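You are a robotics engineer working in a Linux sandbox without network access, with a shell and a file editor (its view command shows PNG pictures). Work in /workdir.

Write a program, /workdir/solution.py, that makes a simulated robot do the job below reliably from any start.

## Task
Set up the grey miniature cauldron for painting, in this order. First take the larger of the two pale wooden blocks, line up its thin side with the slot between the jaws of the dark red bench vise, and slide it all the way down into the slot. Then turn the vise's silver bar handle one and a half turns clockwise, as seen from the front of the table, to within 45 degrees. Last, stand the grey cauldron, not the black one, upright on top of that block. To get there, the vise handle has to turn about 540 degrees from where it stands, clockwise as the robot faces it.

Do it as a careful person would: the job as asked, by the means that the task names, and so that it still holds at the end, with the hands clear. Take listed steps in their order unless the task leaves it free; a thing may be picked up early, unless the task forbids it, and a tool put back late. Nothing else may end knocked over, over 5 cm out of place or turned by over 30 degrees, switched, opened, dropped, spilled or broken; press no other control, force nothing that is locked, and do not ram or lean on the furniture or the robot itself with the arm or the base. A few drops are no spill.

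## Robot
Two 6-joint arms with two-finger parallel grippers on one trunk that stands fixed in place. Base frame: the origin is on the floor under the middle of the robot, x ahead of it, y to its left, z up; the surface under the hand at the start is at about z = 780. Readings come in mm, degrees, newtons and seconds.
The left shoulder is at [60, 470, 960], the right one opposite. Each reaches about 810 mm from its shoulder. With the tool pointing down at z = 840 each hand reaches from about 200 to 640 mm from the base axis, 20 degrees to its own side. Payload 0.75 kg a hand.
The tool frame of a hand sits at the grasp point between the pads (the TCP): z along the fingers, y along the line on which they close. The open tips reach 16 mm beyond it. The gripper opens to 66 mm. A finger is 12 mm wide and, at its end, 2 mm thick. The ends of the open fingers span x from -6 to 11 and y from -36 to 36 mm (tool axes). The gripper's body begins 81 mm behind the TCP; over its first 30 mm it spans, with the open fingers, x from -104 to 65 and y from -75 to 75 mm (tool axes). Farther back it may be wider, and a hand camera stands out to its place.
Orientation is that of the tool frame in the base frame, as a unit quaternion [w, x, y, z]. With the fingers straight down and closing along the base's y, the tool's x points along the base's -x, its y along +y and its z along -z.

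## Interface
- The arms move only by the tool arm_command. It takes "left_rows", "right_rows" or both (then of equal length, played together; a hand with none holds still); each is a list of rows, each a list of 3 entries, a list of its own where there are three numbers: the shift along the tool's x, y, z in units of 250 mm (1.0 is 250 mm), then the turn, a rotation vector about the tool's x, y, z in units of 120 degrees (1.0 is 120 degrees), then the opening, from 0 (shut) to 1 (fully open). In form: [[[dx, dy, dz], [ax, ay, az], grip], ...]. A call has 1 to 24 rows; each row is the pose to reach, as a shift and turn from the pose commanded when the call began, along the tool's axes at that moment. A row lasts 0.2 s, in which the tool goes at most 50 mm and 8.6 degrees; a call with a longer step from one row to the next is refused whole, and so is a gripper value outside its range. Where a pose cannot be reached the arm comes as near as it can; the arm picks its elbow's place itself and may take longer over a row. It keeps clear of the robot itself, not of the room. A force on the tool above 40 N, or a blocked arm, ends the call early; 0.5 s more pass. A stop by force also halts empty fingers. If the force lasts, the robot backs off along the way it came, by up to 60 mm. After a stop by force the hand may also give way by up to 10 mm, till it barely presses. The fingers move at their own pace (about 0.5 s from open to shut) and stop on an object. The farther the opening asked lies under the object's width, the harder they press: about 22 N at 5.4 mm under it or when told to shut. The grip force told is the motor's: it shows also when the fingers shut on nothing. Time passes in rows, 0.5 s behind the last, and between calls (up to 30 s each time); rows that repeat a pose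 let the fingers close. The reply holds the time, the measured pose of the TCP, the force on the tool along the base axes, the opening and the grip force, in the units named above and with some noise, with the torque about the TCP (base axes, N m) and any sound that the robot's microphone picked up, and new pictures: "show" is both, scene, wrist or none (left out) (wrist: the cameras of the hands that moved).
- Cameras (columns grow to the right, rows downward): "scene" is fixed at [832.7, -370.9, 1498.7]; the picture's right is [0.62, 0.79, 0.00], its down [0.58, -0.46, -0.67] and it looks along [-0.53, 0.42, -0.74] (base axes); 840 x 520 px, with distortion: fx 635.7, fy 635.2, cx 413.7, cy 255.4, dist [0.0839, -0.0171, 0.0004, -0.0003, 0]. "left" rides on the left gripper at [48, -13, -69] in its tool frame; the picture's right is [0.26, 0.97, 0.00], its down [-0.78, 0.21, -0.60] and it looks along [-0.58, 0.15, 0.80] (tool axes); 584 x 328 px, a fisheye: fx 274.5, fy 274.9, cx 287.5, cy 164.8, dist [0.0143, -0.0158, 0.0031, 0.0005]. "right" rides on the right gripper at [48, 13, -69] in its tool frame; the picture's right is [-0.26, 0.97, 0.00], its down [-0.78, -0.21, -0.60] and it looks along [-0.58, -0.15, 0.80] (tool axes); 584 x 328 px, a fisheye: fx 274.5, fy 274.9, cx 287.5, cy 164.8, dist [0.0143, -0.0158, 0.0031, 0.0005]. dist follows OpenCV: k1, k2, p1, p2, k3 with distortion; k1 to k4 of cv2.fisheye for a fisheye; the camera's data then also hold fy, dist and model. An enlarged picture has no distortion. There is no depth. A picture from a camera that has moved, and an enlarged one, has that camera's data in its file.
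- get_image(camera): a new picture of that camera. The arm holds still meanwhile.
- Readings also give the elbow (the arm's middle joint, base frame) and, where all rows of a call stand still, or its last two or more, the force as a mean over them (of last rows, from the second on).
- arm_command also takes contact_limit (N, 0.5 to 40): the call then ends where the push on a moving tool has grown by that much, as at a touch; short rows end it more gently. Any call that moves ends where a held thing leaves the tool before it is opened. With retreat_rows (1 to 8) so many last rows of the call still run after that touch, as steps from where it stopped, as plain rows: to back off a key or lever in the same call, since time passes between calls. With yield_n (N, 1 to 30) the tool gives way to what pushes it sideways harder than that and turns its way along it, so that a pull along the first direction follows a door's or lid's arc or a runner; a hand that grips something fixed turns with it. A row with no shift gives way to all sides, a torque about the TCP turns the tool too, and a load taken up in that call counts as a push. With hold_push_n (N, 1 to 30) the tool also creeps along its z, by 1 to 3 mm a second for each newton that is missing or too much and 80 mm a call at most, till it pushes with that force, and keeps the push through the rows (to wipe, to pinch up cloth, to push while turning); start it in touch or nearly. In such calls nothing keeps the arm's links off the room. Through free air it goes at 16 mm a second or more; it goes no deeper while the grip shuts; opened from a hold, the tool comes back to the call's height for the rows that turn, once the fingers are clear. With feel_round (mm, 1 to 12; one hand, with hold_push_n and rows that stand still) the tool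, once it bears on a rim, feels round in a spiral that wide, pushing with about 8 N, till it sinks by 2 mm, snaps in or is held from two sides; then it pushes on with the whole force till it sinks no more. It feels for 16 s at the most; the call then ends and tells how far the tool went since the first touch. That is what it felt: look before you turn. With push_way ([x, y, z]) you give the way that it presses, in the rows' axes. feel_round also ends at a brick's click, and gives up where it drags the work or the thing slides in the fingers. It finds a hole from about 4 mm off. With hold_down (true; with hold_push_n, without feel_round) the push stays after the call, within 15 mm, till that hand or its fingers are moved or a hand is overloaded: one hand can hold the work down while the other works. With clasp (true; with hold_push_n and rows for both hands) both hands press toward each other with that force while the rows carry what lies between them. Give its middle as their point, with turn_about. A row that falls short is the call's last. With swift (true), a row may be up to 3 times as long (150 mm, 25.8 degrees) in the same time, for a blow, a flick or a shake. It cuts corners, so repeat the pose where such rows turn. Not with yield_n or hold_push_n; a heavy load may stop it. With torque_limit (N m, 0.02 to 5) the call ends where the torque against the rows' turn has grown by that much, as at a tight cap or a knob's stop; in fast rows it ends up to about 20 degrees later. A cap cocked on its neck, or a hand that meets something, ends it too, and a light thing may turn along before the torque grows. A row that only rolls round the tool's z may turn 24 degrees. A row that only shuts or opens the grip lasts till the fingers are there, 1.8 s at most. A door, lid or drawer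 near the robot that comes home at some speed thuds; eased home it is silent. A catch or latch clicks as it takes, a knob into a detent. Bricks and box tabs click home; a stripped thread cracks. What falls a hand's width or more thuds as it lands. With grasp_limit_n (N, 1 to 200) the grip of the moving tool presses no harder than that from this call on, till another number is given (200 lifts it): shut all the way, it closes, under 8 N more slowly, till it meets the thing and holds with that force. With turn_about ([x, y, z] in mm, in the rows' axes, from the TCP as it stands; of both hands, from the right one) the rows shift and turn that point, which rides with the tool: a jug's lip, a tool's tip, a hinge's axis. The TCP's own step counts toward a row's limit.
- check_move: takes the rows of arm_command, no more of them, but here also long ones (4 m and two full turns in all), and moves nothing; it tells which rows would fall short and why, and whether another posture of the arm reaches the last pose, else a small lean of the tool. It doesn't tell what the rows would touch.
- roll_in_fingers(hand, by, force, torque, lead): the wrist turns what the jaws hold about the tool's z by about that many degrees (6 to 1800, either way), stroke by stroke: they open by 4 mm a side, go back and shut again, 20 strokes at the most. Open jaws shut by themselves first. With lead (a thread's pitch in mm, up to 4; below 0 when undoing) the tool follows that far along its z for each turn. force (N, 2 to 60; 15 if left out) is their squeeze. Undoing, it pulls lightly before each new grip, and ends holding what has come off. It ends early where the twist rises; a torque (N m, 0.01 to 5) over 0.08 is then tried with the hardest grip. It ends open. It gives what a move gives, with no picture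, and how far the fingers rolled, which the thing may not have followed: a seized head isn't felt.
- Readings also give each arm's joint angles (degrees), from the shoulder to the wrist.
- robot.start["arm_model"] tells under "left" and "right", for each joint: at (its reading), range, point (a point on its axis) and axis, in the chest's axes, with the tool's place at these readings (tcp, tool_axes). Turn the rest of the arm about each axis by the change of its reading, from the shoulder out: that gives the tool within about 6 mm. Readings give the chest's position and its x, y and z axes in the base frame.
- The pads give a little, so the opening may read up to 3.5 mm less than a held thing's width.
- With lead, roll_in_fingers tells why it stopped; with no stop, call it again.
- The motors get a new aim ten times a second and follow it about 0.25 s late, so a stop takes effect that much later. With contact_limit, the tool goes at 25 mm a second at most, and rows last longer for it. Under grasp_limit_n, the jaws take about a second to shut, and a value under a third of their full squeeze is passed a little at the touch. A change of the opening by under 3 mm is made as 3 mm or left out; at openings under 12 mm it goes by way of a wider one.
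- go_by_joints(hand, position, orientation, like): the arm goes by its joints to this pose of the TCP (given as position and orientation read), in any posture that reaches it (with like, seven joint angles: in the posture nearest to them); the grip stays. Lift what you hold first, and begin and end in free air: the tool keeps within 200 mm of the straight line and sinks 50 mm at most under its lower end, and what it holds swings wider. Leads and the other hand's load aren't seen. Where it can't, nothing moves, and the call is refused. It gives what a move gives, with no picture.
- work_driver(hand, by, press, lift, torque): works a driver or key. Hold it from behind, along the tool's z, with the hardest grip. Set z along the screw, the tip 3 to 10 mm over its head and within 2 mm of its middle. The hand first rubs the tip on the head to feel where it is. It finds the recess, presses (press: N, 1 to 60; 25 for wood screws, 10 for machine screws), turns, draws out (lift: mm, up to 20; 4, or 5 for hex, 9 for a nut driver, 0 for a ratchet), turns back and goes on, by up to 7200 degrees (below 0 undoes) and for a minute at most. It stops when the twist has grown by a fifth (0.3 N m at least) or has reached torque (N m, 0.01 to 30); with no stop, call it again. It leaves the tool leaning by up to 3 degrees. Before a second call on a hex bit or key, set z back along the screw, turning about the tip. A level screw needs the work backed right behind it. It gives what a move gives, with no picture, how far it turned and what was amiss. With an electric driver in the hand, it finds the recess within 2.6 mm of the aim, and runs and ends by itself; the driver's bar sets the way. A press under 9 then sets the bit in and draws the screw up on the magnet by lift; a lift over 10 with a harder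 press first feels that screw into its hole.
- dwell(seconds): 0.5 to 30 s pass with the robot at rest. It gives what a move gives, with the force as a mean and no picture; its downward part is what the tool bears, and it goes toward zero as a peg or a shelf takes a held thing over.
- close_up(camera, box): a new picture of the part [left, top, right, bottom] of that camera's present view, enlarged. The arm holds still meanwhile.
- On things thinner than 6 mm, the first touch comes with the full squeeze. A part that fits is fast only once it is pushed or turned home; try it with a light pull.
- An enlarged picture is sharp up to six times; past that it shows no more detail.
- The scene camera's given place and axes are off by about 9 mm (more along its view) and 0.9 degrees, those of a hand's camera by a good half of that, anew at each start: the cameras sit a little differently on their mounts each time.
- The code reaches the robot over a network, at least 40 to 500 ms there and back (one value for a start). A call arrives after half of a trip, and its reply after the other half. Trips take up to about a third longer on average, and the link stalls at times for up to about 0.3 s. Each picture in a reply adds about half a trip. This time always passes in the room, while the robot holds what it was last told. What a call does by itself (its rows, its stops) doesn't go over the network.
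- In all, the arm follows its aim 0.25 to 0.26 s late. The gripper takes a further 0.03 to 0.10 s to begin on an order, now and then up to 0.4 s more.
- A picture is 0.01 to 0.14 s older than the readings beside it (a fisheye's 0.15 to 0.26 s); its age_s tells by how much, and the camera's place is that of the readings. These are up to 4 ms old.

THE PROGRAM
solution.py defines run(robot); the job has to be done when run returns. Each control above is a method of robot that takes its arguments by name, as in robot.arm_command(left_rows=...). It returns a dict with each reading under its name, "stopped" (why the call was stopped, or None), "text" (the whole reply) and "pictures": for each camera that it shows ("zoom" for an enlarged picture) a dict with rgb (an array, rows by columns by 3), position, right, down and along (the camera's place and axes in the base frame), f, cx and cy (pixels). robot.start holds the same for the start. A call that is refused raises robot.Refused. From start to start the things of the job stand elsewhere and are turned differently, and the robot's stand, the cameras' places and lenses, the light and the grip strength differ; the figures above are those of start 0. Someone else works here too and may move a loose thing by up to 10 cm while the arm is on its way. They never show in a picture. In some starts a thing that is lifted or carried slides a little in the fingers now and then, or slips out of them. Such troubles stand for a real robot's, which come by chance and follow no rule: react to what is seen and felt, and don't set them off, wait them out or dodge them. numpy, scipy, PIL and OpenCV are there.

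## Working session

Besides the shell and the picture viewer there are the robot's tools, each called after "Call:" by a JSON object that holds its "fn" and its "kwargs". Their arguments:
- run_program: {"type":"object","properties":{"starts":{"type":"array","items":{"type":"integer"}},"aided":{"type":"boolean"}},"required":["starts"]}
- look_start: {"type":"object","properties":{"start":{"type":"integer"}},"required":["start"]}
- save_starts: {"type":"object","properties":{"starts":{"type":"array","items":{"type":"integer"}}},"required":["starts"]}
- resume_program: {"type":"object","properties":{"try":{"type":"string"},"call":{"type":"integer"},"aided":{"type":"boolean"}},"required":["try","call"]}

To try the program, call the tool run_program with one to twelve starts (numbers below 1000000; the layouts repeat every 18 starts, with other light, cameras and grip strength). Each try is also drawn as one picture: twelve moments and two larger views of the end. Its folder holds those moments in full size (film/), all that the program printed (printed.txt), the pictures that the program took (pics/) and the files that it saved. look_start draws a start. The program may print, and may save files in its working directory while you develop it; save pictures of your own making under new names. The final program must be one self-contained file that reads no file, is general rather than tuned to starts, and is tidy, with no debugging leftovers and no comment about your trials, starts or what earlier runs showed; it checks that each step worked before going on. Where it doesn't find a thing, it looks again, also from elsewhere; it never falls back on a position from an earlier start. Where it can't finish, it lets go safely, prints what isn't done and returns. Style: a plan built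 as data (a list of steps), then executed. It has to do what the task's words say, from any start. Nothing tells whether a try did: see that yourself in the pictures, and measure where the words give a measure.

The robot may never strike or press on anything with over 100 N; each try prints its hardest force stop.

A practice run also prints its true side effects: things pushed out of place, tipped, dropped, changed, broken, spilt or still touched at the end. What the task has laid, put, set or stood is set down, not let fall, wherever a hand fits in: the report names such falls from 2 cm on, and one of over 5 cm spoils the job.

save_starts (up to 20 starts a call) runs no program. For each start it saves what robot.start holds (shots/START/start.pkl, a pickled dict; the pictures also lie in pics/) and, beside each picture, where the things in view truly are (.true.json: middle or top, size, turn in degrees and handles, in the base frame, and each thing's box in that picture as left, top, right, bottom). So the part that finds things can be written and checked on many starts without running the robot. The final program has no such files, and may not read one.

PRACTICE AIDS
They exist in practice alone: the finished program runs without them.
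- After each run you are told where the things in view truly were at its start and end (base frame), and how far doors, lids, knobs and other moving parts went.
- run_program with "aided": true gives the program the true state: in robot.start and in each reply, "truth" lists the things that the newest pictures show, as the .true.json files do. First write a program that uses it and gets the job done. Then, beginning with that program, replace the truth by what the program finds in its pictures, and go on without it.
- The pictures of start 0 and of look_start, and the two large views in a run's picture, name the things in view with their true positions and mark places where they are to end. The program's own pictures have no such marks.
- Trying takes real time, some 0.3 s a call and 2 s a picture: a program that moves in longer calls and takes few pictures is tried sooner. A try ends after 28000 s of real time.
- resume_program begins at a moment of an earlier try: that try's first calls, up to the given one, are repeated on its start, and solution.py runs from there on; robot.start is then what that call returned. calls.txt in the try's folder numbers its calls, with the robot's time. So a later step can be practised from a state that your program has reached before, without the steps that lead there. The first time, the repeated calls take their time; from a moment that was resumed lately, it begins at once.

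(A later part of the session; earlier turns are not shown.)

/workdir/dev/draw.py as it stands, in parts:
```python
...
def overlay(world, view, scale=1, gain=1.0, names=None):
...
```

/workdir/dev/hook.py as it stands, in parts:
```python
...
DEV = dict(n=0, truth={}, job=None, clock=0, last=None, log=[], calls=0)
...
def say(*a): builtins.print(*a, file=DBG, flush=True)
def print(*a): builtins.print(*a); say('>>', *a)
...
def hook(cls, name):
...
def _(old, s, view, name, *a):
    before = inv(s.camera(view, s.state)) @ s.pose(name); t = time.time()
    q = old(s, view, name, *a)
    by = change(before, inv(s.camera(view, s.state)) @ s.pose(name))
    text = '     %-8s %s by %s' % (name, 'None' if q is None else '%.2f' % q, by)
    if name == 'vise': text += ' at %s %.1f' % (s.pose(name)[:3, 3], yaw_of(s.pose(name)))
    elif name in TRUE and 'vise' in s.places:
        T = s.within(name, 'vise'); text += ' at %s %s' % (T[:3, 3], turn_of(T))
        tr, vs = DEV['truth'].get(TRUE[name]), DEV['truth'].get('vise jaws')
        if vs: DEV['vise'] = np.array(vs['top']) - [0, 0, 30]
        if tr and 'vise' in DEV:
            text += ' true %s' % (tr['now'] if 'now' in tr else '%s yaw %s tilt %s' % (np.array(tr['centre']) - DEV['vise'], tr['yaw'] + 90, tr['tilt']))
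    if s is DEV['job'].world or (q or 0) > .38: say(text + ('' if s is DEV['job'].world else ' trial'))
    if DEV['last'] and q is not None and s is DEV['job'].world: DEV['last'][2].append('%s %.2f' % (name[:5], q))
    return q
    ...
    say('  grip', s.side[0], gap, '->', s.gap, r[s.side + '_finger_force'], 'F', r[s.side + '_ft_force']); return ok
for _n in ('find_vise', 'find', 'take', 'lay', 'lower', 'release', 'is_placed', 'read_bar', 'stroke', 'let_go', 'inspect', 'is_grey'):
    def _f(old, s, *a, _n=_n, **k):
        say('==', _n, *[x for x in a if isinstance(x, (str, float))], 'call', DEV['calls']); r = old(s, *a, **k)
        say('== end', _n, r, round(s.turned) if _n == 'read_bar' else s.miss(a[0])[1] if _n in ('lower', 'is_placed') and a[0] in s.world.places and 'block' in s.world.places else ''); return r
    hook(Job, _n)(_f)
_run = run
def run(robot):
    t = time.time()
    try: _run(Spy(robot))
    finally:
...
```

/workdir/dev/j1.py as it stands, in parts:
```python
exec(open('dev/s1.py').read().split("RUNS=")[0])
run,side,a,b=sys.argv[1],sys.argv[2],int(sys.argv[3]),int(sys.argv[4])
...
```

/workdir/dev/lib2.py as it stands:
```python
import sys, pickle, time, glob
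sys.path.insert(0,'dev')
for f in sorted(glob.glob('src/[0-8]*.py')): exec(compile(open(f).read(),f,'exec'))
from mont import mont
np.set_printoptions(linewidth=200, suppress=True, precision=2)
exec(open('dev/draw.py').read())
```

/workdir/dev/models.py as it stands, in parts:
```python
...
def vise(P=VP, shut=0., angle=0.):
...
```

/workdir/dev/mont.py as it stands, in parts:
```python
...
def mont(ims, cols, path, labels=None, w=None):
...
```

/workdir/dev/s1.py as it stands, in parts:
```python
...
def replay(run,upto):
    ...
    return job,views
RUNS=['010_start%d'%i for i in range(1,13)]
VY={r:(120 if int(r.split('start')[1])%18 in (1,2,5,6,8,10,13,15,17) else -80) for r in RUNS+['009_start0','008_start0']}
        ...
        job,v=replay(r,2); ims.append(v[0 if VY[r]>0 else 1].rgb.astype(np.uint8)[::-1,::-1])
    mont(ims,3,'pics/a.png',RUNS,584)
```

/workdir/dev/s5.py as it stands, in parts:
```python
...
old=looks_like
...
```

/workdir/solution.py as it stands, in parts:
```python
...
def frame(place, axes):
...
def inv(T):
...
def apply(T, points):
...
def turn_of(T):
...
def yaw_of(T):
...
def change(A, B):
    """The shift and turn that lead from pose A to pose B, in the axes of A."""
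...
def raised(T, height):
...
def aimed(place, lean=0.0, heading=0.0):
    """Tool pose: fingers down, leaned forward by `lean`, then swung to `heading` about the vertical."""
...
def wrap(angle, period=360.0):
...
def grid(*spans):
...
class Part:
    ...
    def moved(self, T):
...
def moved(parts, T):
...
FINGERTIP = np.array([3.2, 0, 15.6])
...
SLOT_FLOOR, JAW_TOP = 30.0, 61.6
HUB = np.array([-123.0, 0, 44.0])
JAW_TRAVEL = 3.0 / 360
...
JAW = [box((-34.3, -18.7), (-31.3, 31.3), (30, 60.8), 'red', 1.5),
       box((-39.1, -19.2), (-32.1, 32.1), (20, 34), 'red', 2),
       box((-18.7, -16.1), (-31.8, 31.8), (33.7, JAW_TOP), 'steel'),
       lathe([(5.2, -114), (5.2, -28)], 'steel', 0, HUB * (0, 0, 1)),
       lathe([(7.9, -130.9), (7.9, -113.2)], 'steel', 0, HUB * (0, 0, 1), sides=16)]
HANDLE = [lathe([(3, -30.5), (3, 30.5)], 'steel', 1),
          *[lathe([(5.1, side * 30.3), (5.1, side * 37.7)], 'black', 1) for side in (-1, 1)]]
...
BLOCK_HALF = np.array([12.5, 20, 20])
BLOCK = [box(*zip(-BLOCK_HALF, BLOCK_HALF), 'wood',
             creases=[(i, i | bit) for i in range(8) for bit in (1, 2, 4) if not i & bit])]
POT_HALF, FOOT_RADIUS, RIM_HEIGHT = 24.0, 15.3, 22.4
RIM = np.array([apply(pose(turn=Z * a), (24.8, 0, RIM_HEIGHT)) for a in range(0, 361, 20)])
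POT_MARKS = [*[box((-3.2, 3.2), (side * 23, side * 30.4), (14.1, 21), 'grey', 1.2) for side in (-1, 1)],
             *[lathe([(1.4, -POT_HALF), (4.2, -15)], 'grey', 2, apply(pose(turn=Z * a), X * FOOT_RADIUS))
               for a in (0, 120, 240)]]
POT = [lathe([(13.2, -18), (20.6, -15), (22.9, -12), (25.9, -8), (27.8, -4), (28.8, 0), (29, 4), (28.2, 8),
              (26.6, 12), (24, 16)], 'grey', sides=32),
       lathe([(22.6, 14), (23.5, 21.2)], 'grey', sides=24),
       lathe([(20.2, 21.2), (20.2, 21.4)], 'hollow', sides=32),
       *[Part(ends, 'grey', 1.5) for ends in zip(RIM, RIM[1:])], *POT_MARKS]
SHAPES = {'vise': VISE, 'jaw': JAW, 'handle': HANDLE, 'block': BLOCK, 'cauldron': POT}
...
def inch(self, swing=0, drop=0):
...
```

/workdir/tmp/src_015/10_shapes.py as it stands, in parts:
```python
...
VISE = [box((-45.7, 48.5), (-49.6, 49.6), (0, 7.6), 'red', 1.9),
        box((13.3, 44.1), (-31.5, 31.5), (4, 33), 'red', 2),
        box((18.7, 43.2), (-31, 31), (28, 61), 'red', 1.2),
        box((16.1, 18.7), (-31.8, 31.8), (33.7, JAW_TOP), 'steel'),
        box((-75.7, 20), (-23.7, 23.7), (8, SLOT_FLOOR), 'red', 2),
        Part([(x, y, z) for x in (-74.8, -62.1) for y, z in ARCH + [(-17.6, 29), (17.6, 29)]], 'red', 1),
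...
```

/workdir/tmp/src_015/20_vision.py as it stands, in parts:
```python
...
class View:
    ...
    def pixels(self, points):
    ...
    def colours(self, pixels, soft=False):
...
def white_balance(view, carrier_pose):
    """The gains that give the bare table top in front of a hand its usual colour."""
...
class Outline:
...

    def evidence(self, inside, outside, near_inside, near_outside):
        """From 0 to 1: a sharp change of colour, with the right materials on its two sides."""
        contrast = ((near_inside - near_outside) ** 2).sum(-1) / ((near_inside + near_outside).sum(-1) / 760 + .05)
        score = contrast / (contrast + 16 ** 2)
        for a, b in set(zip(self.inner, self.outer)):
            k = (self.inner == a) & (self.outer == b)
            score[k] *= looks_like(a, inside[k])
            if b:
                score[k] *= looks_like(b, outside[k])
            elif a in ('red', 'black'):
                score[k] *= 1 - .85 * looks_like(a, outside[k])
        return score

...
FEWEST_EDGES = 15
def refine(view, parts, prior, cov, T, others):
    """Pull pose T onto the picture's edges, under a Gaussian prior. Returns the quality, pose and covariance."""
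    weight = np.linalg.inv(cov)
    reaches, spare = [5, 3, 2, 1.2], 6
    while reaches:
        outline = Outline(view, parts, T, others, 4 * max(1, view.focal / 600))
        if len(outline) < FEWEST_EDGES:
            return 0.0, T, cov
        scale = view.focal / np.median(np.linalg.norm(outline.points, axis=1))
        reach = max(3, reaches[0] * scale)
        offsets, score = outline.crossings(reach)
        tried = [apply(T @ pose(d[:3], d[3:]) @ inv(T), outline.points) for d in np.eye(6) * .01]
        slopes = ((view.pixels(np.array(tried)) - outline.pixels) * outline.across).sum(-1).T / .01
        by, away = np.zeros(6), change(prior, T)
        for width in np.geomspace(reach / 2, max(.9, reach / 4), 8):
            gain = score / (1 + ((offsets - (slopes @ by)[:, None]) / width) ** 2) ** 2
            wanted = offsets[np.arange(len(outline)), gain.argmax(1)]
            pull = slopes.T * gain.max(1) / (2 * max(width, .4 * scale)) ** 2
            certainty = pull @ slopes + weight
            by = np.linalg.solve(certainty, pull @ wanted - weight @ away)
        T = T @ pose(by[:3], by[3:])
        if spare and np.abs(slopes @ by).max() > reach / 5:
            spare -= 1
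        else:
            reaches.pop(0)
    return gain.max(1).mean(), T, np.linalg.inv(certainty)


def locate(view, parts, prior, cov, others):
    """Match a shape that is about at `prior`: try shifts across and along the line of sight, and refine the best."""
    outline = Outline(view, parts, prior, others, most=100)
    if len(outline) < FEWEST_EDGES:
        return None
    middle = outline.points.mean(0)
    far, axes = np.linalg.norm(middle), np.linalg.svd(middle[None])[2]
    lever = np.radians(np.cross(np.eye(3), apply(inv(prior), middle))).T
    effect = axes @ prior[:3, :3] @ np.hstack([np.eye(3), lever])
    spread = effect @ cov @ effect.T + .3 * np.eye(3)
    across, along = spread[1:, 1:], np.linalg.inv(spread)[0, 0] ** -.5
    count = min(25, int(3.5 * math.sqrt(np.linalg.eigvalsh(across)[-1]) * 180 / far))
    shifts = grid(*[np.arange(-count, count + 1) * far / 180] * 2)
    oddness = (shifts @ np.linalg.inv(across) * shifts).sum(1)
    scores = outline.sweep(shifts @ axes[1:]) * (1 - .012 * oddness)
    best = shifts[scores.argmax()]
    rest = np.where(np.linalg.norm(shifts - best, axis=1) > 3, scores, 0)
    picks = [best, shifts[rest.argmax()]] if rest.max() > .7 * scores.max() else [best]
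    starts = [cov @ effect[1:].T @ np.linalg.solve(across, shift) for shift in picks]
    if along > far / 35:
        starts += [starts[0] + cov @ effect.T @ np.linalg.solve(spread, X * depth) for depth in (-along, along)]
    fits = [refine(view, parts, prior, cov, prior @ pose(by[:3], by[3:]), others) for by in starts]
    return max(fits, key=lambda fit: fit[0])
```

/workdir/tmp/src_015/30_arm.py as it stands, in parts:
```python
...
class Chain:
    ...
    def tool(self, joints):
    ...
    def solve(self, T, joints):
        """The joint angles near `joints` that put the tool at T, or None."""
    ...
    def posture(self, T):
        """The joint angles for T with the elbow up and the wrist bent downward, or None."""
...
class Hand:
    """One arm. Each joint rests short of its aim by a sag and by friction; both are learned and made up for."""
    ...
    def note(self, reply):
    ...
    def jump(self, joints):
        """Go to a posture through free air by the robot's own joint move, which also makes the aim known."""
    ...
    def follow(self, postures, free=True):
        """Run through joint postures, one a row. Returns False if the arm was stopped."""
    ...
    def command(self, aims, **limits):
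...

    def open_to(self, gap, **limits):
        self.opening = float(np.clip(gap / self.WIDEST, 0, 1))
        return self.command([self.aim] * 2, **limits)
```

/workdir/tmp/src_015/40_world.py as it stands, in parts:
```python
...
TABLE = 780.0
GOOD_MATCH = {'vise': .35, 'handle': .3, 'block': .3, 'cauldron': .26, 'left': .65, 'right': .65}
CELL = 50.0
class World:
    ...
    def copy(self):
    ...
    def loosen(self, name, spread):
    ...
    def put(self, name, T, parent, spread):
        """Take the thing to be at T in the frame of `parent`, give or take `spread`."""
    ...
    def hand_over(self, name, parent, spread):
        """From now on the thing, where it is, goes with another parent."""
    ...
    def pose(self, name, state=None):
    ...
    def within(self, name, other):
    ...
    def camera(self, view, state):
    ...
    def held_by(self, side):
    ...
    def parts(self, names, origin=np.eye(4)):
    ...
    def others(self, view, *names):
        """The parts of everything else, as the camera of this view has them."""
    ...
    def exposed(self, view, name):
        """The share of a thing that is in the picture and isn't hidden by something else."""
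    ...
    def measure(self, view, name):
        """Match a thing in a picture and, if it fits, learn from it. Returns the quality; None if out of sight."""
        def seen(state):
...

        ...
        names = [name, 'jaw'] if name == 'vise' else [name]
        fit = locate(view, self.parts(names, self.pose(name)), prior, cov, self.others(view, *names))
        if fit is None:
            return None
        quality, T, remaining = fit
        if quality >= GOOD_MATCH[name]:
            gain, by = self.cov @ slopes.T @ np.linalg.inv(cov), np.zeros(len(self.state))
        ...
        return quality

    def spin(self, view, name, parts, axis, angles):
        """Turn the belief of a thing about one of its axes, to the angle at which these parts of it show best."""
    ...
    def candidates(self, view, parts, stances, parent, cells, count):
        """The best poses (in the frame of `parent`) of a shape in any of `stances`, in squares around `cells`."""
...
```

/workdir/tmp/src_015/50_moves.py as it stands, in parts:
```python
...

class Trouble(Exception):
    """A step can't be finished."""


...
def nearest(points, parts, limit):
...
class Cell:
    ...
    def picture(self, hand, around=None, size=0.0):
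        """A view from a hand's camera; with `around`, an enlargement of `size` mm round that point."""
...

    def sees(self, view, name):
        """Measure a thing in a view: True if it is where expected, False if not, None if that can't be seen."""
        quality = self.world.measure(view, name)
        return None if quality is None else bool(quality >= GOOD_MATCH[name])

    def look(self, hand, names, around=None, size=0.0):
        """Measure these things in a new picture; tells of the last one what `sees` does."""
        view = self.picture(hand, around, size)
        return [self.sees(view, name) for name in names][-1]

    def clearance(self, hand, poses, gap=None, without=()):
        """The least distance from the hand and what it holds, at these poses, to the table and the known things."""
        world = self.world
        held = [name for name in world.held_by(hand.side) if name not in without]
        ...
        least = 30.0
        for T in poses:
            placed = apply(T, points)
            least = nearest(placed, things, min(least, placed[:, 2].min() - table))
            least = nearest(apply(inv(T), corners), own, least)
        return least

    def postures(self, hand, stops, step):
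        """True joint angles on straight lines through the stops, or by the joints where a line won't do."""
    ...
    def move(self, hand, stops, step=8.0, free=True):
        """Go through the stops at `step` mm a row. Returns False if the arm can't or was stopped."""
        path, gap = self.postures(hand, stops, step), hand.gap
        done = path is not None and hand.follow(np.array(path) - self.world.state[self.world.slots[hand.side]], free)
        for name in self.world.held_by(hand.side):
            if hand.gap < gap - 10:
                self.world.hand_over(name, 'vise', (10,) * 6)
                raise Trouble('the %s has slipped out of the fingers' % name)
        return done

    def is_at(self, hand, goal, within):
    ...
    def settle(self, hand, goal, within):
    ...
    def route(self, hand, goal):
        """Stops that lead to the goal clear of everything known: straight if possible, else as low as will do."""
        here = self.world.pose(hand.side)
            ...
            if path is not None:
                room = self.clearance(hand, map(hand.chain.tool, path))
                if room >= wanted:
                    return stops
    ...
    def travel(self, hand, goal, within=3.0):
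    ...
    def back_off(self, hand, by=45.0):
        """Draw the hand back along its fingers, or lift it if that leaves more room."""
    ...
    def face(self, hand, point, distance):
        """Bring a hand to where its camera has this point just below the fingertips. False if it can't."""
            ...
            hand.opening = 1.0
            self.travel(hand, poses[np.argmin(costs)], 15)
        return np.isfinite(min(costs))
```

```bash
cd /workdir; python3 - <<'E'
def sub(p,a,b):
    s=open(p).read(); assert s.count(a)==1,(p,a,s.count(a)); open(p,'w').write(s.replace(a,b))
p='src/30_arm.py'
sub(p,"""    def open_to(self""","""    def inch(self, swing=0.0, sink=0.0):
        \"\"\"Swing the aim about the first joint and let it sink; neither turns the sticky shoulder joint back.\"\"\"
        waist = pose(self.chain.points[0])
        return self.command([raised(waist @ pose(turn=Z * swing) @ inv(waist) @ self.aim, -sink)] * 2)

    def open_to(self""")
p='src/50_moves.py'
sub(p,'''    def sees(self, view, name):
        """Measure a thing in a view: True if it is where expected, False if not, None if that can't be seen."""
        quality = self.world.measure(view, name)
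        return None if quality is None else bool(quality >= GOOD_MATCH[name])

    def look(self, hand, names, around=None, size=0.0):
        """Measure these things in a new picture; tells of the last one what `sees` does."""
        view = self.picture(hand, around, size)
        return [self.sees(view, name) for name in names][-1]

    def clearance(self, hand, poses, gap=None, without=()):
        """The least distance from the hand and what it holds, at these poses, to the table and the known things."""
''','''    def sees(self, view, name):
        """Measure a thing in a view. True if it is about where it was expected."""
        return self.world.measure(view, name) >= GOOD_MATCH[name]

    def look(self, hand, *names):
        """Measure these things in a new picture. True if the last one is about where it was expected."""
        view = self.picture(hand)
        return [self.sees(view, name) for name in names][-1]

    def clearance(self, hand, poses, gap=None, without=(), over=itertools.repeat(0)):
        """The least distance from the hand and what it holds to the known things and to heights `over` the table."""
''')
sub(p,'''        for T in poses:
            placed = apply(T, points)
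            least = nearest(placed, things, min(least, placed[:, 2].min() - table))
''','''        for T, height in zip(poses, over):
            placed = apply(T, points)
            least = nearest(placed, things, min(least, placed[:, 2].min() - table - height))
''')
sub(p,'''        path, gap = self.postures(hand, stops, step), hand.gap
        done = path is not None and hand.follow(np.array(path) - self.world.state[self.world.slots[hand.side]], free)
        for name in self.world.held_by(hand.side):
            if hand.gap < gap - 10:
                self.world.hand_over(name, 'vise', (10,) * 6)
                raise Trouble('the %s has slipped out of the fingers' % name)
        return done
''','''        path = self.postures(hand, stops, step)
        done = path is not None and hand.follow(np.array(path) - self.world.state[self.world.slots[hand.side]], free)
        if self.has_dropped(hand):
            raise Trouble('the load has slipped out of the fingers')
        return done

    def has_dropped(self, hand):
        lost = self.world.held_by(hand.side) if hand.gap < EMPTY_GAP else []
        for name in lost:
            self.world.hand_over(name, 'vise', (10,) * 6)
        return bool(lost)
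''')
sub(p,'''        """Stops that lead to the goal clear of everything known: straight if possible, else as low as will do."""''',
'''        """Stops that lead to the goal clear of everything known and, between its ends, over any loose thing."""''')
sub(p,'''                room = self.clearance(hand, map(hand.chain.tool, path))
''','''                poses = [hand.chain.tool(joints) for joints in path]
                over = [min(LOOSE_HEIGHT, apart(T, here), apart(T, goal)) for T in poses]
                room = self.clearance(hand, poses, over=over)
''')
sub(p,'''class Trouble(Exception):
    """A step can't be finished."""
''','''EMPTY_GAP = 22.0
LOOSE_HEIGHT = 62.0


class Trouble(Exception):
    """A step can't be finished."""


def apart(A, B):
    """How far two poses of the hand are apart sideways, a degree of turn counting as a millimetre."""
    return np.linalg.norm(A[:2, 3] - B[:2, 3]) + np.linalg.norm(change(A, B)[3:])
''')
sub(p,'''            self.travel(hand, poses[np.argmin(costs)], 15)
        return np.isfinite(min(costs))''','''            self.travel(hand, poses[np.argmin(costs)], 15)
        return np.isfinite(min(costs))
''')
p='src/40_world.py'
sub(p,"Returns the quality; None if out of sight.","Returns the quality of the fit.")
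sub(p,"""        if fit is None:
            return None
        quality, T, remaining = fit
""","")
sub(p,"fit = locate(view,","quality, T, remaining = locate(view,")
sub(p,"quality, T, remaining = locate(view, self.parts(names, self.pose(name)), prior, cov, self.others(view, *names))",
      "parts = self.parts(names, self.pose(name))\n        quality, T, remaining = locate(view, parts, prior, cov, self.others(view, *names))")
p='src/20_vision.py'
sub(p,"""    if len(outline) < FEWEST_EDGES:
        return None
""","""    if len(outline) < FEWEST_EDGES:
        return 0.0, prior, cov
""")
E
git init -q . 2>/dev/null; rm -rf .git
cat > src/60_loads.py <<'E'


# ---------------------------------------------------------------- how the things lie, are held and are set down

def with_tip_at(place, lean, heading=0.0, tip=FINGERTIP):
    return aimed(place, lean, heading) @ pose(-np.asarray(tip))


def resting(parts, tilt, yaw):
    """A shape lying on the plane z = 0, tilted about its y and then turned about the vertical."""
    T = pose(turn=Z * yaw) @ pose(turn=Y * tilt)
    return raised(T, -min(part.points[:, 2].min() - part.rounding for part in moved(parts, T)))


class Load(NamedTuple):
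    stances: list   # its usual poses on a level face
    tumbles: list   # its poses after a fall
    grasps: list    # tool poses in its frame, the best first
    gaps: tuple     # the least and the most opening of a good hold
    goals: list     # its poses in the frame of its seat
    heights: tuple  # over the goal, where it is looked at on the way down
    slack: tuple    # how far it may be off the goal along x and y


BLOCK_TURNS = [pose(turn=X * a) @ pose(turn=Z * b) for a in (0, 90, 180, 270) for b in (0, 180)]
LOADS = {
    'block': Load([resting(BLOCK, tilt, yaw) for tilt, span in ((0, 180), (90, 90)) for yaw in range(0, span, 15)],
                  [resting(BLOCK, tilt, yaw) for tilt in (25, 65) for yaw in range(0, 360, 20)],
                  [S @ with_tip_at((5, 0, 10), lean) for lean in (45, 50, 40, 55, 60) for S in BLOCK_TURNS],
                  (35, 43), [raised(S, 20) for S in BLOCK_TURNS], (52, 39, 24, 5), (4, 8)),
    'cauldron': Load([resting(POT, 0, 0)],
                     [resting(POT, tilt, yaw) for tilt in (20, 38, 65, 98) for yaw in range(0, 360, 24)],
                     [with_tip_at(Z * RIM_HEIGHT, lean, heading + half, (2.7, 0, 8.5))
                      for lean in (45, 35, 25, 60, 75) for heading in range(40, 141, 20) for half in (0, 180)],
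                     (43, 58), [pose((-(-1) ** k * FOOT_RADIUS / 4, 0, POT_HALF), Z * 60 * k) for k in range(6)],
                     (26, 13), (1.2, 6))}

# Rows of the bar's angle, clockwise from upright, and of the y and z, from the hub, of the fingers that push it.
STROKE = np.array([(-80, 49, 22), (-48, 36, 24), (-30, 28, 29), (0, 10, 31), (30, -6, 30), (60, -18, 22),
                   (90, -25, 9), (120, -26, -6), (145, -24, -18)], float)
TURN, TURN_SLACK = 540.0, 16.0


def pushing(angle, way):
    """The shut fingers, in the frame of the jaw, that have pushed the bar to this angle; way -1 mirrors it."""
    y, z = (np.interp(angle, STROKE[:, 0], column) for column in STROKE.T[1:])
    return with_tip_at(HUB + (0, way * y, z), 36, 0, FINGERTIP - 9 * Z)
E
cat > src/65_finder.py <<'E'


# ---------------------------------------------------------------- finding the things

LIKELY_MATCH, SURE_MATCH, FINE_MATCH = .36, .42, .55
SURVEYS = [dict(left=130, right=-130), dict(left=230, right=-30), dict(left=30, right=-230), dict(left=330, right=-330)]
SPOTS = [(-220, -20), (-220, 110), (-220, -150), (-90, 110), (-90, -110), (0, 0), (40, 130), (40, -130), (-220, 250),
         (-220, -280), (-60, 250), (-60, -250)]


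class Match(NamedTuple):
    quality: float = 0.0
    world: World = None


def best_of(*matches):
    return max(matches, key=lambda match: match.quality)


class Finder(Cell):
    """The worker is the hand on the vise's side; the watcher looks at the slot from the other side."""

    def __init__(self, robot):
        super().__init__(robot)
        self.worker = self.watcher = None

    def search(self, view, name, stances, parent, cells, spread, avoid=()):
        """The best match of a thing in a view, with the belief that goes with it."""
        best = Match()
        for T in self.world.candidates(view, SHAPES[name] + (JAW if name == 'vise' else []), stances, parent, cells, 6):
            trial = self.world.copy()
            trial.put(name, T, parent, spread)
            if trial.exposed(view, name) > .55 and all(np.linalg.norm(T[:3, 3] - place) > 15 for place in avoid):
                best = best_of(best, Match(trial.measure(view, name), trial))
        return best

    def calibrate(self, hand):
        """Learn a camera's colour cast from the table, and its true place on the hand from the fingers."""
        self.balances[hand.side] *= white_balance(self.picture(hand), hand.read)
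        view, best = self.picture(hand), Match()
        for depth in (0, -9, 9):
            trial = self.world.copy()
            trial.state[trial.slots[hand.side + ' camera']][:3] += view.mount[:3, 2] * depth
            best = best_of(best, Match(round(trial.measure(view, hand.side), 1), trial))
        if best.quality >= GOOD_MATCH[hand.side]:
            self.world = best.world
        return view

    def find_vise(self):
        stances = [pose((0, 0, TABLE), (0, 0, yaw)) for yaw in range(-56, 60, 7)]
        cells = grid(np.arange(450, 801, CELL), np.arange(-400, 401, CELL), (0,))
        for survey in SURVEYS:
            for hand in sorted(self.hands.values(), key=lambda h: h.outward * (h.read[1, 3] - survey[h.side])):
                hand.jump(hand.chain.posture(aimed((350, survey[hand.side], 1000), 5)))
            views = [self.calibrate(hand) for hand in self.hands.values()]
            found = best_of(*[self.search(view, 'vise', stances, 'base', cells, (25, 25, 14, .3, .3, 12))
                              for view in views])
            if found.quality >= LIKELY_MATCH:
                self.world = found.world
                side = self.world.pose('vise')[1, 3]
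                self.worker, self.watcher = sorted(self.hands.values(), key=lambda h: -h.outward * side)
                self.retire(self.watcher)
                self.face(self.worker, apply(self.world.pose('vise'), HUB), 260)
                self.world.loosen('vise', (6, 6, 6, 0, 0, 2))
                if self.world.measure(self.picture(self.worker), 'vise') >= SURE_MATCH:
                    return
        raise Trouble('the vise is not to be seen')

    def pick_out(self, view, name, cells, enough, avoid=()):
        """Search a view for a loose thing as it usually stands; short of `enough`, also tumbled or up on the vise."""
        load = LOADS[name]
        found = self.search(view, name, load.stances, 'vise', cells, (12, 12, 1, .5, .5, 10), avoid)
        if found.quality >= enough:
            return found
        perches = [cell + Z * z for cell in cells if np.linalg.norm(cell) < 70 for z in (SLOT_FLOOR, JAW_TOP + 4)]
        fallen = self.search(view, name, load.stances + load.tumbles, 'vise', [*cells, *perches],
                             (12, 12, 5, 10, 10, 10), avoid)
        return fallen if fallen.quality > found.quality + .04 else found

    def find(self, name):
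        """Look for a loose thing, first where it was seen last, and make sure of it from close by."""
        self.retire(self.watcher)
        spots, rejected, span = SPOTS, [], np.arange(-125, 126, CELL)
        if name in self.world.places:
            last = self.world.within(name, 'vise')[:2, 3]
            spots = sorted([last, *SPOTS], key=lambda spot: np.linalg.norm(spot - last))
        for x, y in spots:
            faced = self.face(self.worker, apply(self.world.pose('vise'), (x, y, 20)), 260)
            self.world.places.pop(name, None)
            if faced:
                view = self.picture(self.worker)
                self.sees(view, 'vise')
                found = self.pick_out(view, name, grid(span + x, span + y, (0,)), SURE_MATCH, rejected)
                if found.quality >= LIKELY_MATCH:
                    self.world = found.world
                    rejected.append(self.world.within(name, 'vise')[:3, 3])
                    if self.inspect(name):
                        return True
        self.world.places.pop(name, None)
        return False

    def knows(self, name):
        return name in self.world.places

    def inspect(self, name):
        """Check a find in an enlarged picture from close by, and settle how it lies."""
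        self.face(self.worker, self.world.pose(name)[:3, 3], 215)
        self.look(self.worker, 'vise')
        view = self.picture(self.worker, self.world.pose(name)[:3, 3], 110)
        trial = self.world.copy()
        trial.loosen(name, (3, 3, 0, 0, 0, 3))
        found = Match(trial.measure(view, name), trial)
        if found.quality < FINE_MATCH:
            cell = self.world.within(name, 'vise')[:3, 3] * (1, 1, 0)
            del self.world.places[name]
            other = self.pick_out(view, name, [cell], FINE_MATCH)
            found = other if other.quality > found.quality + .04 else found
        self.world = found.world
        if name == 'cauldron' and found.quality >= LIKELY_MATCH:
            self.world.spin(view, name, POT_MARKS, Z, range(0, 360, 4))
            return self.world.measure(view, name) >= SURE_MATCH and self.is_grey(view)
        return found.quality >= LIKELY_MATCH

    def is_grey(self, view):
        """Whether the cauldron's rim is too light, against what lies around it, to be black."""
        T = inv(self.world.camera(view, self.world.state)) @ self.world.pose('cauldron')
        rim, ground = (np.median(view.colours(view.pixels(apply(T, ring))[None]))
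                       for ring in (RIM, RIM * (1.8, 1.8, 0)))
        return rim > .42 * ground

    def retire(self, hand):
        self.travel(hand, aimed((350, 310 * hand.outward, 1010), 5), 30)

    def watch(self):
        side = self.watcher.outward
        self.travel(self.watcher, self.world.pose('vise') @ aimed((-75, side * 150, 135), 40, -side * 65), 20)

    def side_view(self):
        """The watcher's picture of the slot and of what is in and over it."""
        view = self.picture(self.watcher, apply(self.world.pose('vise'), (-10, 0, 80)), 170)
        self.sees(view, 'vise')
        return view
E
cat > src/70_job.py <<'E'


# ---------------------------------------------------------------- the job

class Job(Finder):
    def __init__(self, robot):
        super().__init__(robot)
        self.turned, self.bar = 0.0, None
        self.origins, self.placed = {}, set()

    def goals(self, name):
        """The poses in which a thing may end: the block on the slot's floor, the cauldron on the block."""
        seat = raised(self.world.pose('vise'), SLOT_FLOOR)
        if name == 'cauldron':
            block = min((self.world.pose('block') @ S for S in BLOCK_TURNS),
                        key=lambda T: np.linalg.norm(change(seat, T)[3:]))
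            seat = pose(apply(block, Z * BLOCK_HALF[2]), Z * yaw_of(block))
        return [seat @ goal for goal in LOADS[name].goals]

    def nearest_goal(self, name):
        return min(self.goals(name), key=lambda goal: np.linalg.norm(change(goal, self.world.pose(name))[3:]))

    def miss(self, name):
        """A thing's shift and turn from the goal that it is turned most like, in the vise's axes."""
        T, goal = self.world.pose(name), self.nearest_goal(name)
        return (np.array([T[:3, 3] - goal[:3, 3], turn_of(T @ inv(goal))]) @ self.world.pose('vise')[:3, :3]).ravel()

    def best_goal(self, name, grasp, joints):
        """The cost of the best goal for a thing held by this grasp, coming from this posture, and that goal."""
        load, hand, options = LOADS[name], self.worker, []
        for goal in self.goals(name):
            cost = self.cost(hand, [goal @ grasp, raised(goal, load.heights[0]) @ grasp], np.mean(load.gaps), (name,))
            if np.isfinite(cost):
                cost += np.abs(hand.chain.posture(goal @ grasp) - joints).max() / 40
            options.append((cost, goal))
        return min(options, key=lambda option: option[0])

    def best_grasp(self, name):
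        hand, grasps, best = self.worker, LOADS[name].grasps, (np.inf, None)
        for rank, grasp in enumerate(grasps):
            T, cost = self.world.pose(name) @ grasp, 2 * rank / len(grasps)
            cost += self.cost(hand, [T, T @ pose(-45 * Z)], Hand.WIDEST) if T[2, 2] < 0 else np.inf
            if cost < best[0]:
                cost += self.best_goal(name, grasp, hand.chain.posture(T))[0]
                best = min(best, (cost, grasp), key=lambda option: option[0])
        if best[1] is None:
            raise Trouble('there is no room to take hold of the %s' % name)
        return best[1]

    def take(self, name):
        hand, world, grasp = self.worker, self.world, self.best_grasp(name)
        hand.opening = 1.0
        self.travel(hand, world.pose(name) @ grasp @ pose(-45 * Z))
        for back, step in ((14, 8), (0, 4)):
            world.loosen(name, (3, 3, 0, 0, 0, 3))
            if not self.look(hand, 'vise', name):
                raise Trouble('the %s is no longer where it was' % name)
            if not self.move(hand, [world.pose(name) @ grasp @ pose(-back * Z)], step):
                raise Trouble('the fingers have met something')
        self.settle(hand, world.pose(name) @ grasp, 1.5)
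        hand.open_to(0)
        least, most = LOADS[name].gaps
        if not least <= hand.gap <= most:
            raise Trouble('the fingers have not got a good hold of the %s' % name)
        self.origins[name] = world.within(name, 'vise')
        world.hand_over(name, hand.side, (3, 2, 3, 3, 5, 3))
        self.move(hand, [raised(world.pose(hand.side), 20)])
        self.check_hold(name)

    def check_hold(self, name):
        """Measure the held thing in the fingers, in which it may have slid."""
        view = self.picture(self.worker)
        for slide in (1, 3):
            self.world.loosen(name, slide * np.array([2, .5, 2, 1, 4, 1]))
            if self.sees(view, name):
                return self.sees(view, 'vise')
        raise Trouble('the %s is not to be seen in the fingers' % name)

    def examine(self, name, first=False):
        """Measure the held thing and its seat with both cameras."""
        self.check_hold(name)
        view = self.side_view()
        if name == 'cauldron':
            if not self.sees(view, 'block') and first:
                self.placed.clear()
                raise Trouble('the block is not to be seen in the slot')
            if first:
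                self.sees(view, name)
                self.world.spin(view, name, POT_MARKS, Z, grid((0, 180), range(-15, 16, 3)).sum(1))
        self.sees(view, name)

    def tool_for(self, name, goal):
        return goal @ self.world.within(self.worker.side, name)

    def ease(self, name, height):
        """Inch the held thing to the middle of its seat and down to this height over it."""
        hand, world = self.worker, self.world
        lever = np.radians(np.cross(Z, world.pose(name)[:3, 3] - hand.chain.points[0])) @ world.pose('vise')[:3, 0]
        spare = self.miss(name)[2] - height + 8
        for _ in range(14):
            off = self.miss(name)
            if abs(off[0]) > .6 * LOADS[name].slack[0]:
                hand.inch(swing=np.clip(-off[0] / lever, -.25, .25))
            elif off[2] > height and spare > 0:
                sink = min(off[2] - height + 1.5, 4)
                spare -= sink
                hand.inch(sink=sink)
            else:
                return

    def lower(self, name):
        """Bring the held thing down in stages, looking after each. False if it strays or doesn't get there."""
        load = LOADS[name]
        for height in load.heights[1:]:
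            self.move(self.worker, [self.tool_for(name, raised(self.nearest_goal(name), height))], 4)
            self.examine(name)
            if self.miss(name)[2] > height + 7:
                return False
        for height in (5, 1, 1, 1, 1):
            self.ease(name, height)
            self.examine(name)
            off = self.miss(name)
            if off[2] > height + 4 or abs(off[1]) > load.slack[1] or np.abs(off[3:]).max() > 5:
                return False
            if off[2] < 1.5 and abs(off[0]) <= load.slack[0]:
                return True
        return False

    def lay(self, name):
        hand, top = self.worker, LOADS[name].heights[0]
        self.watch()
        for attempt in range(4):
            cost, goal = self.best_goal(name, self.world.within(hand.side, name), hand.joints)
            if not np.isfinite(cost):
                break
            if attempt:
                self.move(hand, [raised(self.world.pose(hand.side), top - self.miss(name)[2])], free=False)
            self.travel(hand, self.tool_for(name, raised(goal, top)), 5)
            self.examine(name, first=True)
            if self.lower(name):
                return self.release(name)
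        raise Trouble('the %s does not get to its place' % name)

    def release(self, name):
        self.world.hand_over(name, 'vise', (1, 1, 1, 1, 1, 2))
        self.worker.open_to(self.worker.gap + 14)
        self.back_off(self.worker, 50)

    def set_down(self, name, place):
        """Put the held thing at this pose in the vise's frame."""
        place = self.world.pose('vise') @ place
        self.travel(self.worker, self.tool_for(name, raised(place, 20)))
        self.move(self.worker, [self.tool_for(name, raised(place, -2))], 4, free=False)
        self.release(name)

    def fetch(self, name):
        if not self.find(name):
            raise Trouble('the %s is not to be seen' % name)
        if not self.is_placed(name):
            self.take(name)
            self.lay(name)

    def is_placed(self, name):
        """Whether the two cameras, with the hand out of the way, have found the thing at its goal."""
        if name not in self.placed and self.knows(name) and np.linalg.norm(self.miss(name)[:3]) < 25:
            self.face(self.worker, self.world.pose(name)[:3, 3], 215)
            self.watch()
            self.world.loosen(name, (2, 2, 1.5, 4, 4, 3))
            self.look(self.worker, 'vise')
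            views = self.side_view(), self.picture(self.worker, self.world.pose(name)[:3, 3], 110)
            quality = max(self.world.measure(view, name) for view in views)
            if quality >= SURE_MATCH and np.all(np.abs(self.miss(name)[:5]) < (7, 13, 3, 6, 6)):
                self.placed.add(name)
        return name in self.placed

    def read_bar(self, pushed=0.0):
        """Read the bar from in front and count on how far it has turned. False if it isn't to be seen."""
        if self.worker is None:
            return False
        hand, world = self.worker, self.world
        hand.opening = 1.0
        self.travel(hand, world.pose('vise') @ aimed((-170, 0, 80), 42), 8)
        view = self.picture(hand)
        world.put('handle', pose(HUB), 'jaw', (.7, .2, .2, 1, .2, .2))
        if not self.sees(view, 'vise'):
            return False
        world.spin(view, 'handle', HANDLE, X, range(0, 180, 3))
        if not self.sees(view, 'handle'):
            return False
        before, self.bar = self.bar, turn_of(world.within('handle', 'jaw'))[0] + 90
        if before is not None:
            self.turned += pushed / 2 + wrap(self.bar - before - pushed / 2, 180)
        world.places['jaw'] = 'vise', pose(X * JAW_TRAVEL * self.turned)
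        return True

    def stroke(self):
        """Push one end of the bar round with the shut fingers, and read how far it has gone."""
        hand, world = self.worker, self.world
        way = math.copysign(1, TURN - self.turned)
        begin = wrap(way * self.bar - 42, 180) + 42
        push = min(STROKE[-1, 0] - begin, 125, abs(TURN - self.turned))
        arc = [world.pose('jaw') @ pushing(a, way) for a in np.linspace(begin - 32, begin + push, int(push / 12) + 4)]
        hand.opening = 0.0
        self.travel(hand, arc[0] @ pose(-35 * Z), 3)
        done = self.move(hand, arc + arc[-1:] * 2, 7, free=False)
        self.move(hand, [world.pose(hand.side) @ pose(-35 * Z)], 10, free=False)
        world.put('handle', pose(HUB, X * (way * (begin + push) - 90)), 'jaw', np.zeros(6))
        if not self.read_bar(way * push):
            raise Trouble('the handle is not to be seen')
        if not done:
            raise Trouble('the hand has been stopped at the handle')

    def make_room(self):
        """If the cauldron is in the way of the strokes, stand it where the block has been taken from."""
        arc = [self.world.pose('jaw') @ pushing(angle, 1) for angle in STROKE[:, 0]]
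        if self.find('cauldron') and self.clearance(self.worker, arc, 0.0, ('vise', 'jaw', 'handle', 'block')) < 4:
            self.take('cauldron')
            heading = yaw_of(self.origins['cauldron'])
            self.set_down('cauldron', pose((*self.origins['block'][:2, 3], POT_HALF), Z * heading))

    def turn_handle(self):
        self.make_room()
        for _ in range(14):
            if not self.is_turned():
                self.stroke()

    def is_turned(self):
        return abs(self.turned - TURN) <= TURN_SLACK

    def clear_hands(self):
        for hand in (self.worker, self.watcher):
            self.retire(hand)

    def hands_are_clear(self):
        return all(np.linalg.norm(self.world.within(side, 'vise')[:3, 3]) > 300 for side in self.hands)

    def let_go(self):
        """Set down whatever is held, where it was taken from, and draw the open hand back."""
        hand = self.worker
        if hand is None:
            return
        hand.note(self.robot.dwell(seconds=1))
        self.has_dropped(hand)
        for name in self.world.held_by(hand.side):
            return self.set_down(name, self.origins[name])
        hand.open_to(Hand.WIDEST)
        self.back_off(hand)


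# ---------------------------------------------------------------- the plan

class Step(NamedTuple):
    words: str
    do: Callable
    is_done: Callable
    things: tuple = ()


PLAN = [Step('find the vise and its handle', Job.find_vise, Job.read_bar),
        Step('find the grey cauldron', Job.find, Job.knows, ('cauldron',)),
        Step('slide the block down into the slot', Job.fetch, Job.is_placed, ('block',)),
        Step('turn the handle one and a half turns clockwise', Job.turn_handle, Job.is_turned),
        Step('stand the grey cauldron on the block', Job.fetch, Job.is_placed, ('cauldron',)),
        Step('take the hands clear', Job.clear_hands, Job.hands_are_clear)]
MOST_SETBACKS = 8


def run(robot):
    """Work through the plan. After a setback, let go and check the steps again from the top."""
    job, left = Job(robot), PLAN
    for setbacks in range(MOST_SETBACKS + 1):
        try:
            if setbacks:
                job.let_go()
            if setbacks == MOST_SETBACKS:
                break
            for index, step in enumerate(PLAN):
                left = PLAN[index:]
                if not step.is_done(job, *step.things):
                    step.do(job, *step.things)
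                    if not step.is_done(job, *step.things):
                        raise Trouble('the check after it has failed')
            print('Done. The handle has turned %.0f degrees.' % job.turned)
            return
        except (Trouble, robot.Refused) as trouble:
            print('Setback in "%s": %s.' % (left[0].words, trouble))
    print('Not done: %s.' % '; '.join(step.words for step in left))
E
rm src/60_job.py
python3 - <<'E'
p='/workdir/dev/hook.py'; s=open(p).read()
s=s.replace("s.miss(a[0])[1] if","s.miss(a[0]) if").replace("'inspect', 'is_grey')","'inspect', 'set_down')")
s=s.replace("""    hook(Job, _n)(_f)
""","""    hook(Job, _n)(_f)
@hook(Job, 'ease')
def _(old, s, name, h):
    n = DEV['calls']; a = s.miss(name)[:3]; old(s, name, h); say('  ease', h, a, '->', s.miss(name)[:3], 'in', DEV['calls'] - n, 'F', DEV['log'][-1][2].get(s.worker.side + '_ft_force'))
""")
s=s.replace("or (q or 0) > .38","or (q or 0) > .33 and name not in s.hands")
open(p,'w').write(s)
E
./build.sh dev; python3 -m pyflakes solution.py 2>/dev/null | head; sed -n 1,12p dev/v2.py >/dev/null
cat > dev/v2.py <<'E'
exec(open('dev/s1.py').read().split("RUNS=")[0])
runs=sorted(r.split('/')[1] for r in glob.glob('runs/01[1245]_start*/log.pkl'))
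runs=(runs+['010_start%d'%i for i in range(1,13)])[int(sys.argv[1])::2]
out=[]
for r in runs:
    side='left' if int(r.split('start')[1])%18 in (1,2,5,6,8,10,13,15,17) else 'right'
    job,views=replay(r,2 if r[:3]=='010' else 4)
    view=[v for v in views if v.carrier==side][-1]; w=job.world
    best=Match()
    for depth in (0,-9,9):
        t=w.copy(); t.state[t.slots[side+' camera']][:3]+=view.mount[:3,2]*depth
        best=best_of(best,Match(round(t.measure(view,side),1),t))
    w=job.world=best[1]
    stances = [pose((0, 0, TABLE), (0, 0, yaw)) for yaw in range(-56, 60, 7)]
    cells=grid(np.arange(450,801,CELL),np.arange(-400,401,CELL),(0,))
    t=time.time(); q,w=job.search(view,'vise',stances,'base',cells,(25,25,14,.3,.3,12))
    out.append('%s %.2f z%.0f'%(r.replace('_start','/'),q,w.pose('vise')[2,3]))
print(' | '.join(out))
E
export OMP_NUM_THREADS=1; python3 dev/v2.py 0 > tmp/o1 & python3 dev/v2.py 1 > tmp/o2; wait; cat tmp/o1 tmp/o2
```

```text
1468 solution.py
011/0 0.62 z782 | 012/1 0.63 z781 | 012/3 0.57 z780 | 014/4 0.41 z789 | 014/7 0.62 z781 | 015/19 0.64 z780 | 015/21 0.65 z783 | 015/23 0.64 z780 | 015/26 0.62 z779 | 015/4 0.41 z789 | 010/2 0.67 z781 | 010/4 0.41 z788 | 010/6 0.58 z778 | 010/8 0.63 z780 | 010/10 0.60 z783 | 010/12 0.60 z784
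012/0 0.61 z782 | 012/2 0.64 z781 | 014/1 0.61 z780 | 014/5 0.56 z779 | 015/18 0.59 z780 | 015/20 0.64 z780 | 015/22 0.42 z785 | 015/24 0.60 z781 | 015/27 0.62 z781 | 010/1 0.62 z778 | 010/3 0.57 z780 | 010/5 0.53 z779 | 010/7 0.62 z782 | 010/9 0.63 z783 | 010/11 0.57 z785
```

```bash
cd /workdir; cat > dev/v3.py <<'E'
exec(open('dev/s1.py').read().split("RUNS=")[0])
ims=[]
for r in ('015_start22','015_start4'):
    side='right'
    job,views=replay(r,4)
    view=[v for v in views if v.carrier==side][-1]; w=job.world
    for depth in (0,-9,9):
        t=w.copy(); t.state[t.slots[side+' camera']][:3]+=view.mount[:3,2]*depth
        print(round(t.measure(view,side),2),t.state[t.slots[side+' camera']])
    w.measure(view,side)
    stances = [pose((0, 0, TABLE), (0, 0, yaw)) for yaw in range(-56, 60, 7)]
    cells=grid(np.arange(450,801,CELL),np.arange(-400,401,CELL),(0,))
    for T in w.candidates(view,VISE+JAW,stances,'base',cells,6):
        t=w.copy(); t.put('vise',T,'base',(25,25,14,.3,.3,12)); print(T[:3,3],round(yaw_of(T)),round(t.measure(view,'vise'),2),t.pose('vise')[:3,3],t.state[t.slots[side]])
    q,w=job.search(view,'vise',stances,'base',cells,(25,25,14,.3,.3,12))
    im=overlay(w,view,3,1.2,['vise','jaw']); ims.append(im[200:700,600:1200])
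mont(ims,2,'pics/a.png',None,600)
E
python3 dev/v3.py
```

```text
0.73 [  2.66   7.73 -10.46  -0.05  -0.11   0.07]
0.73 [  2.78   7.69 -10.65  -0.07  -0.13   0.05]
0.3 [-5.21 -1.35  7.22  0.    0.    0.  ]
[667.5 -65.  780. ] 0 0.44 [650.18 -65.91 784.91] [-0.12  0.2   0.15  0.81  0.2   0.29]
[675. -65. 780.] 0 0.42 [656.66 -65.8  785.03] [-0.13  0.16  0.09  0.1  -0.22  0.31]
[687.5 -65.  780. ] 28 0.17 [687.5 -65.  780. ] [ 0.  0. -0. -0.  0. -0.]
[660. -95. 780.] -21 0.17 [660. -95. 780.] [ 0.  0. -0. -0.  0. -0.]
[635.  -87.5 780. ] 56 0.14 [635.  -87.5 780. ] [ 0.  0. -0. -0.  0. -0.]
[667.5 -85.  780. ] -14 0.19 [667.5 -85.  780. ] [ 0.  0. -0. -0.  0. -0.]
0.79 [-8.89 -1.53  7.64  0.15 -0.2  -0.12]
0.36 [ 5.18  1.39 -7.22  0.    0.    0.  ]
0.8 [-8.97 -1.52  7.74  0.16 -0.19 -0.11]
[665.  -62.5 780. ] 0 0.41 [640.05 -67.53 788.73] [-0.13  0.35  0.25  0.55  0.26  0.1 ]
[675.  -62.5 780. ] 0 0.36 [654.13 -66.46 788.93] [-0.11  0.28  0.18 -0.16 -0.24  0.09]
[692.5 -55.  780. ] 21 0.14 [692.5 -55.  780. ] [ 0. -0. -0.  0. -0. -0.]
[697.5 -57.5 780. ] 14 0.16 [697.5 -57.5 780. ] [ 0. -0. -0.  0. -0. -0.]
[655.  -67.5 780. ] 14 0.18 [655.  -67.5 780. ] [ 0. -0. -0.  0. -0. -0.]
[640. -70. 780.] 42 0.12 [640. -70. 780.] [ 0. -0. -0.  0. -0. -0.]
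```

View /workdir/pics/a.png

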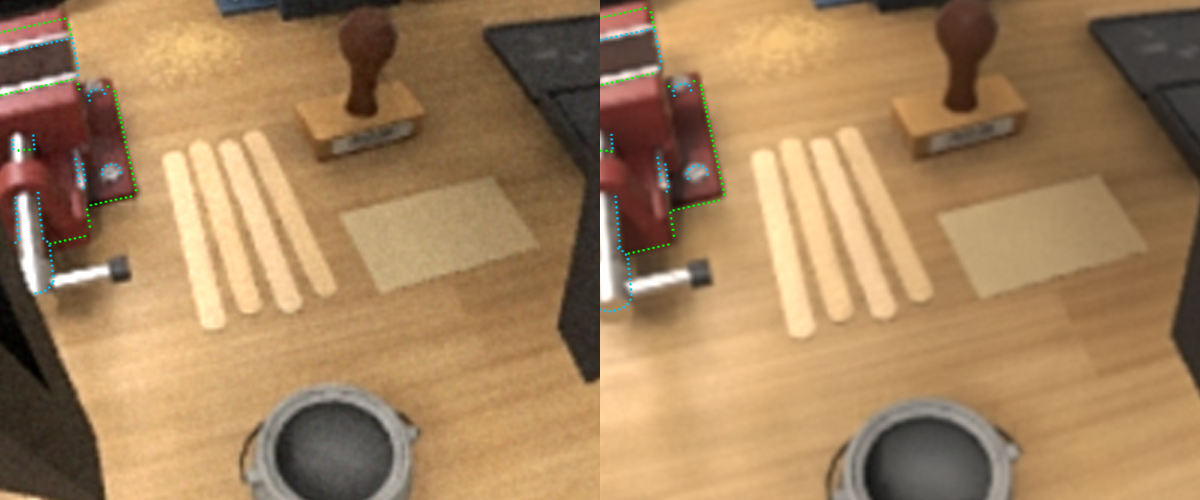

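```bash
cd /workdir; cat > dev/ed.py <<'E'
def sub(p,a,b):
    p='/workdir/'+p; s=open(p).read(); assert s.count(a)==1,(p,a,s.count(a)); open(p,'w').write(s.replace(a,b))
E
python3 - <<'E'
exec(open('/workdir/dev/ed.py').read())
p='src/20_vision.py'
sub(p,"""        tried = [apply(T @ pose(d[:3], d[3:]) @ inv(T), outline.points) for d in np.eye(6) * .01]
        slopes = ((view.pixels(np.array(tried)) - outline.pixels) * outline.across).sum(-1).T / .01
        by, away =""","""        slopes, by, away = outline.slopes(T),""")
sub(p,"""    def evidence(self""","""    def slopes(self, T):
        \"\"\"By how many pixels each edge moves across itself as the shape at T shifts or turns along its axes.\"\"\"
        tried = [apply(T @ pose(d[:3], d[3:]) @ inv(T), self.points) for d in np.eye(6) * .01]
        return ((self.view.pixels(np.array(tried)) - self.pixels) * self.across).sum(-1).T / .01

    def evidence(self""")
sub(p,'''try shifts across and along the line of sight, and refine the best."""''','''sweep it across the picture, then refine it from a few starts."""''')
sub(p,"""    effect = axes @ prior[:3, :3] @ np.hstack([np.eye(3), lever])
    spread = effect @ cov @ effect.T + .3 * np.eye(3)
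    across, along = spread[1:, 1:], np.linalg.inv(spread)[0, 0] ** -.5
""","""    effect = axes[1:] @ prior[:3, :3] @ np.hstack([np.eye(3), lever])
    across = effect @ cov @ effect.T + .3 * np.eye(2)
""")
sub(p,"""    starts = [cov @ effect[1:].T @ np.linalg.solve(across, shift) for shift in picks]
    if along > far / 35:
        starts += [starts[0] + cov @ effect.T @ np.linalg.solve(spread, X * depth) for depth in (-along, along)]
""","""    gain = cov @ effect.T @ np.linalg.inv(across)
    starts = [gain @ shift for shift in picks]
    doubt = np.linalg.cholesky(cov - gain @ effect @ cov)
    _, sizes, ways = np.linalg.svd(outline.slopes(prior) @ doubt * far / view.focal / math.sqrt(len(outline)), False)
    starts += [starts[0] + doubt @ way * side for way in ways[:3][sizes[:3] > 1] for side in (-1.4, 1.4)]
""")
E
sed -i "s/z%.0f'%(r.replace('_start','\/'),q,w.pose('vise')\[2,3\])/z%.0f %.0fs'%(r.replace('_start','\/'),q,w.pose('vise')[2,3],time.time()-t)/" dev/v2.py
export OMP_NUM_THREADS=1; python3 dev/v2.py 0 > tmp/o1 & python3 dev/v2.py 1 > tmp/o2; wait; cat tmp/o1 tmp/o2
```

```text
011/0 0.62 z782 12s | 012/1 0.63 z781 11s | 012/3 0.57 z780 7s | 014/4 0.41 z789 10s | 014/7 0.62 z781 14s | 015/19 0.65 z780 10s | 015/21 0.65 z783 9s | 015/23 0.64 z781 9s | 015/26 0.61 z779 10s | 015/4 0.41 z789 11s | 010/2 0.67 z781 6s | 010/4 0.41 z788 9s | 010/6 0.58 z778 11s | 010/8 0.63 z780 9s | 010/10 0.60 z783 10s | 010/12 0.60 z784 8s
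012/0 0.62 z782 11s | 012/2 0.65 z781 7s | 014/1 0.62 z782 9s | 014/5 0.56 z779 8s | 015/18 0.59 z780 11s | 015/20 0.64 z780 9s | 015/22 0.46 z784 11s | 015/24 0.60 z781 7s | 015/27 0.62 z781 11s | 010/1 0.62 z778 10s | 010/3 0.57 z780 11s | 010/5 0.53 z779 7s | 010/7 0.62 z782 12s | 010/9 0.63 z783 12s | 010/11 0.56 z785 10s
```

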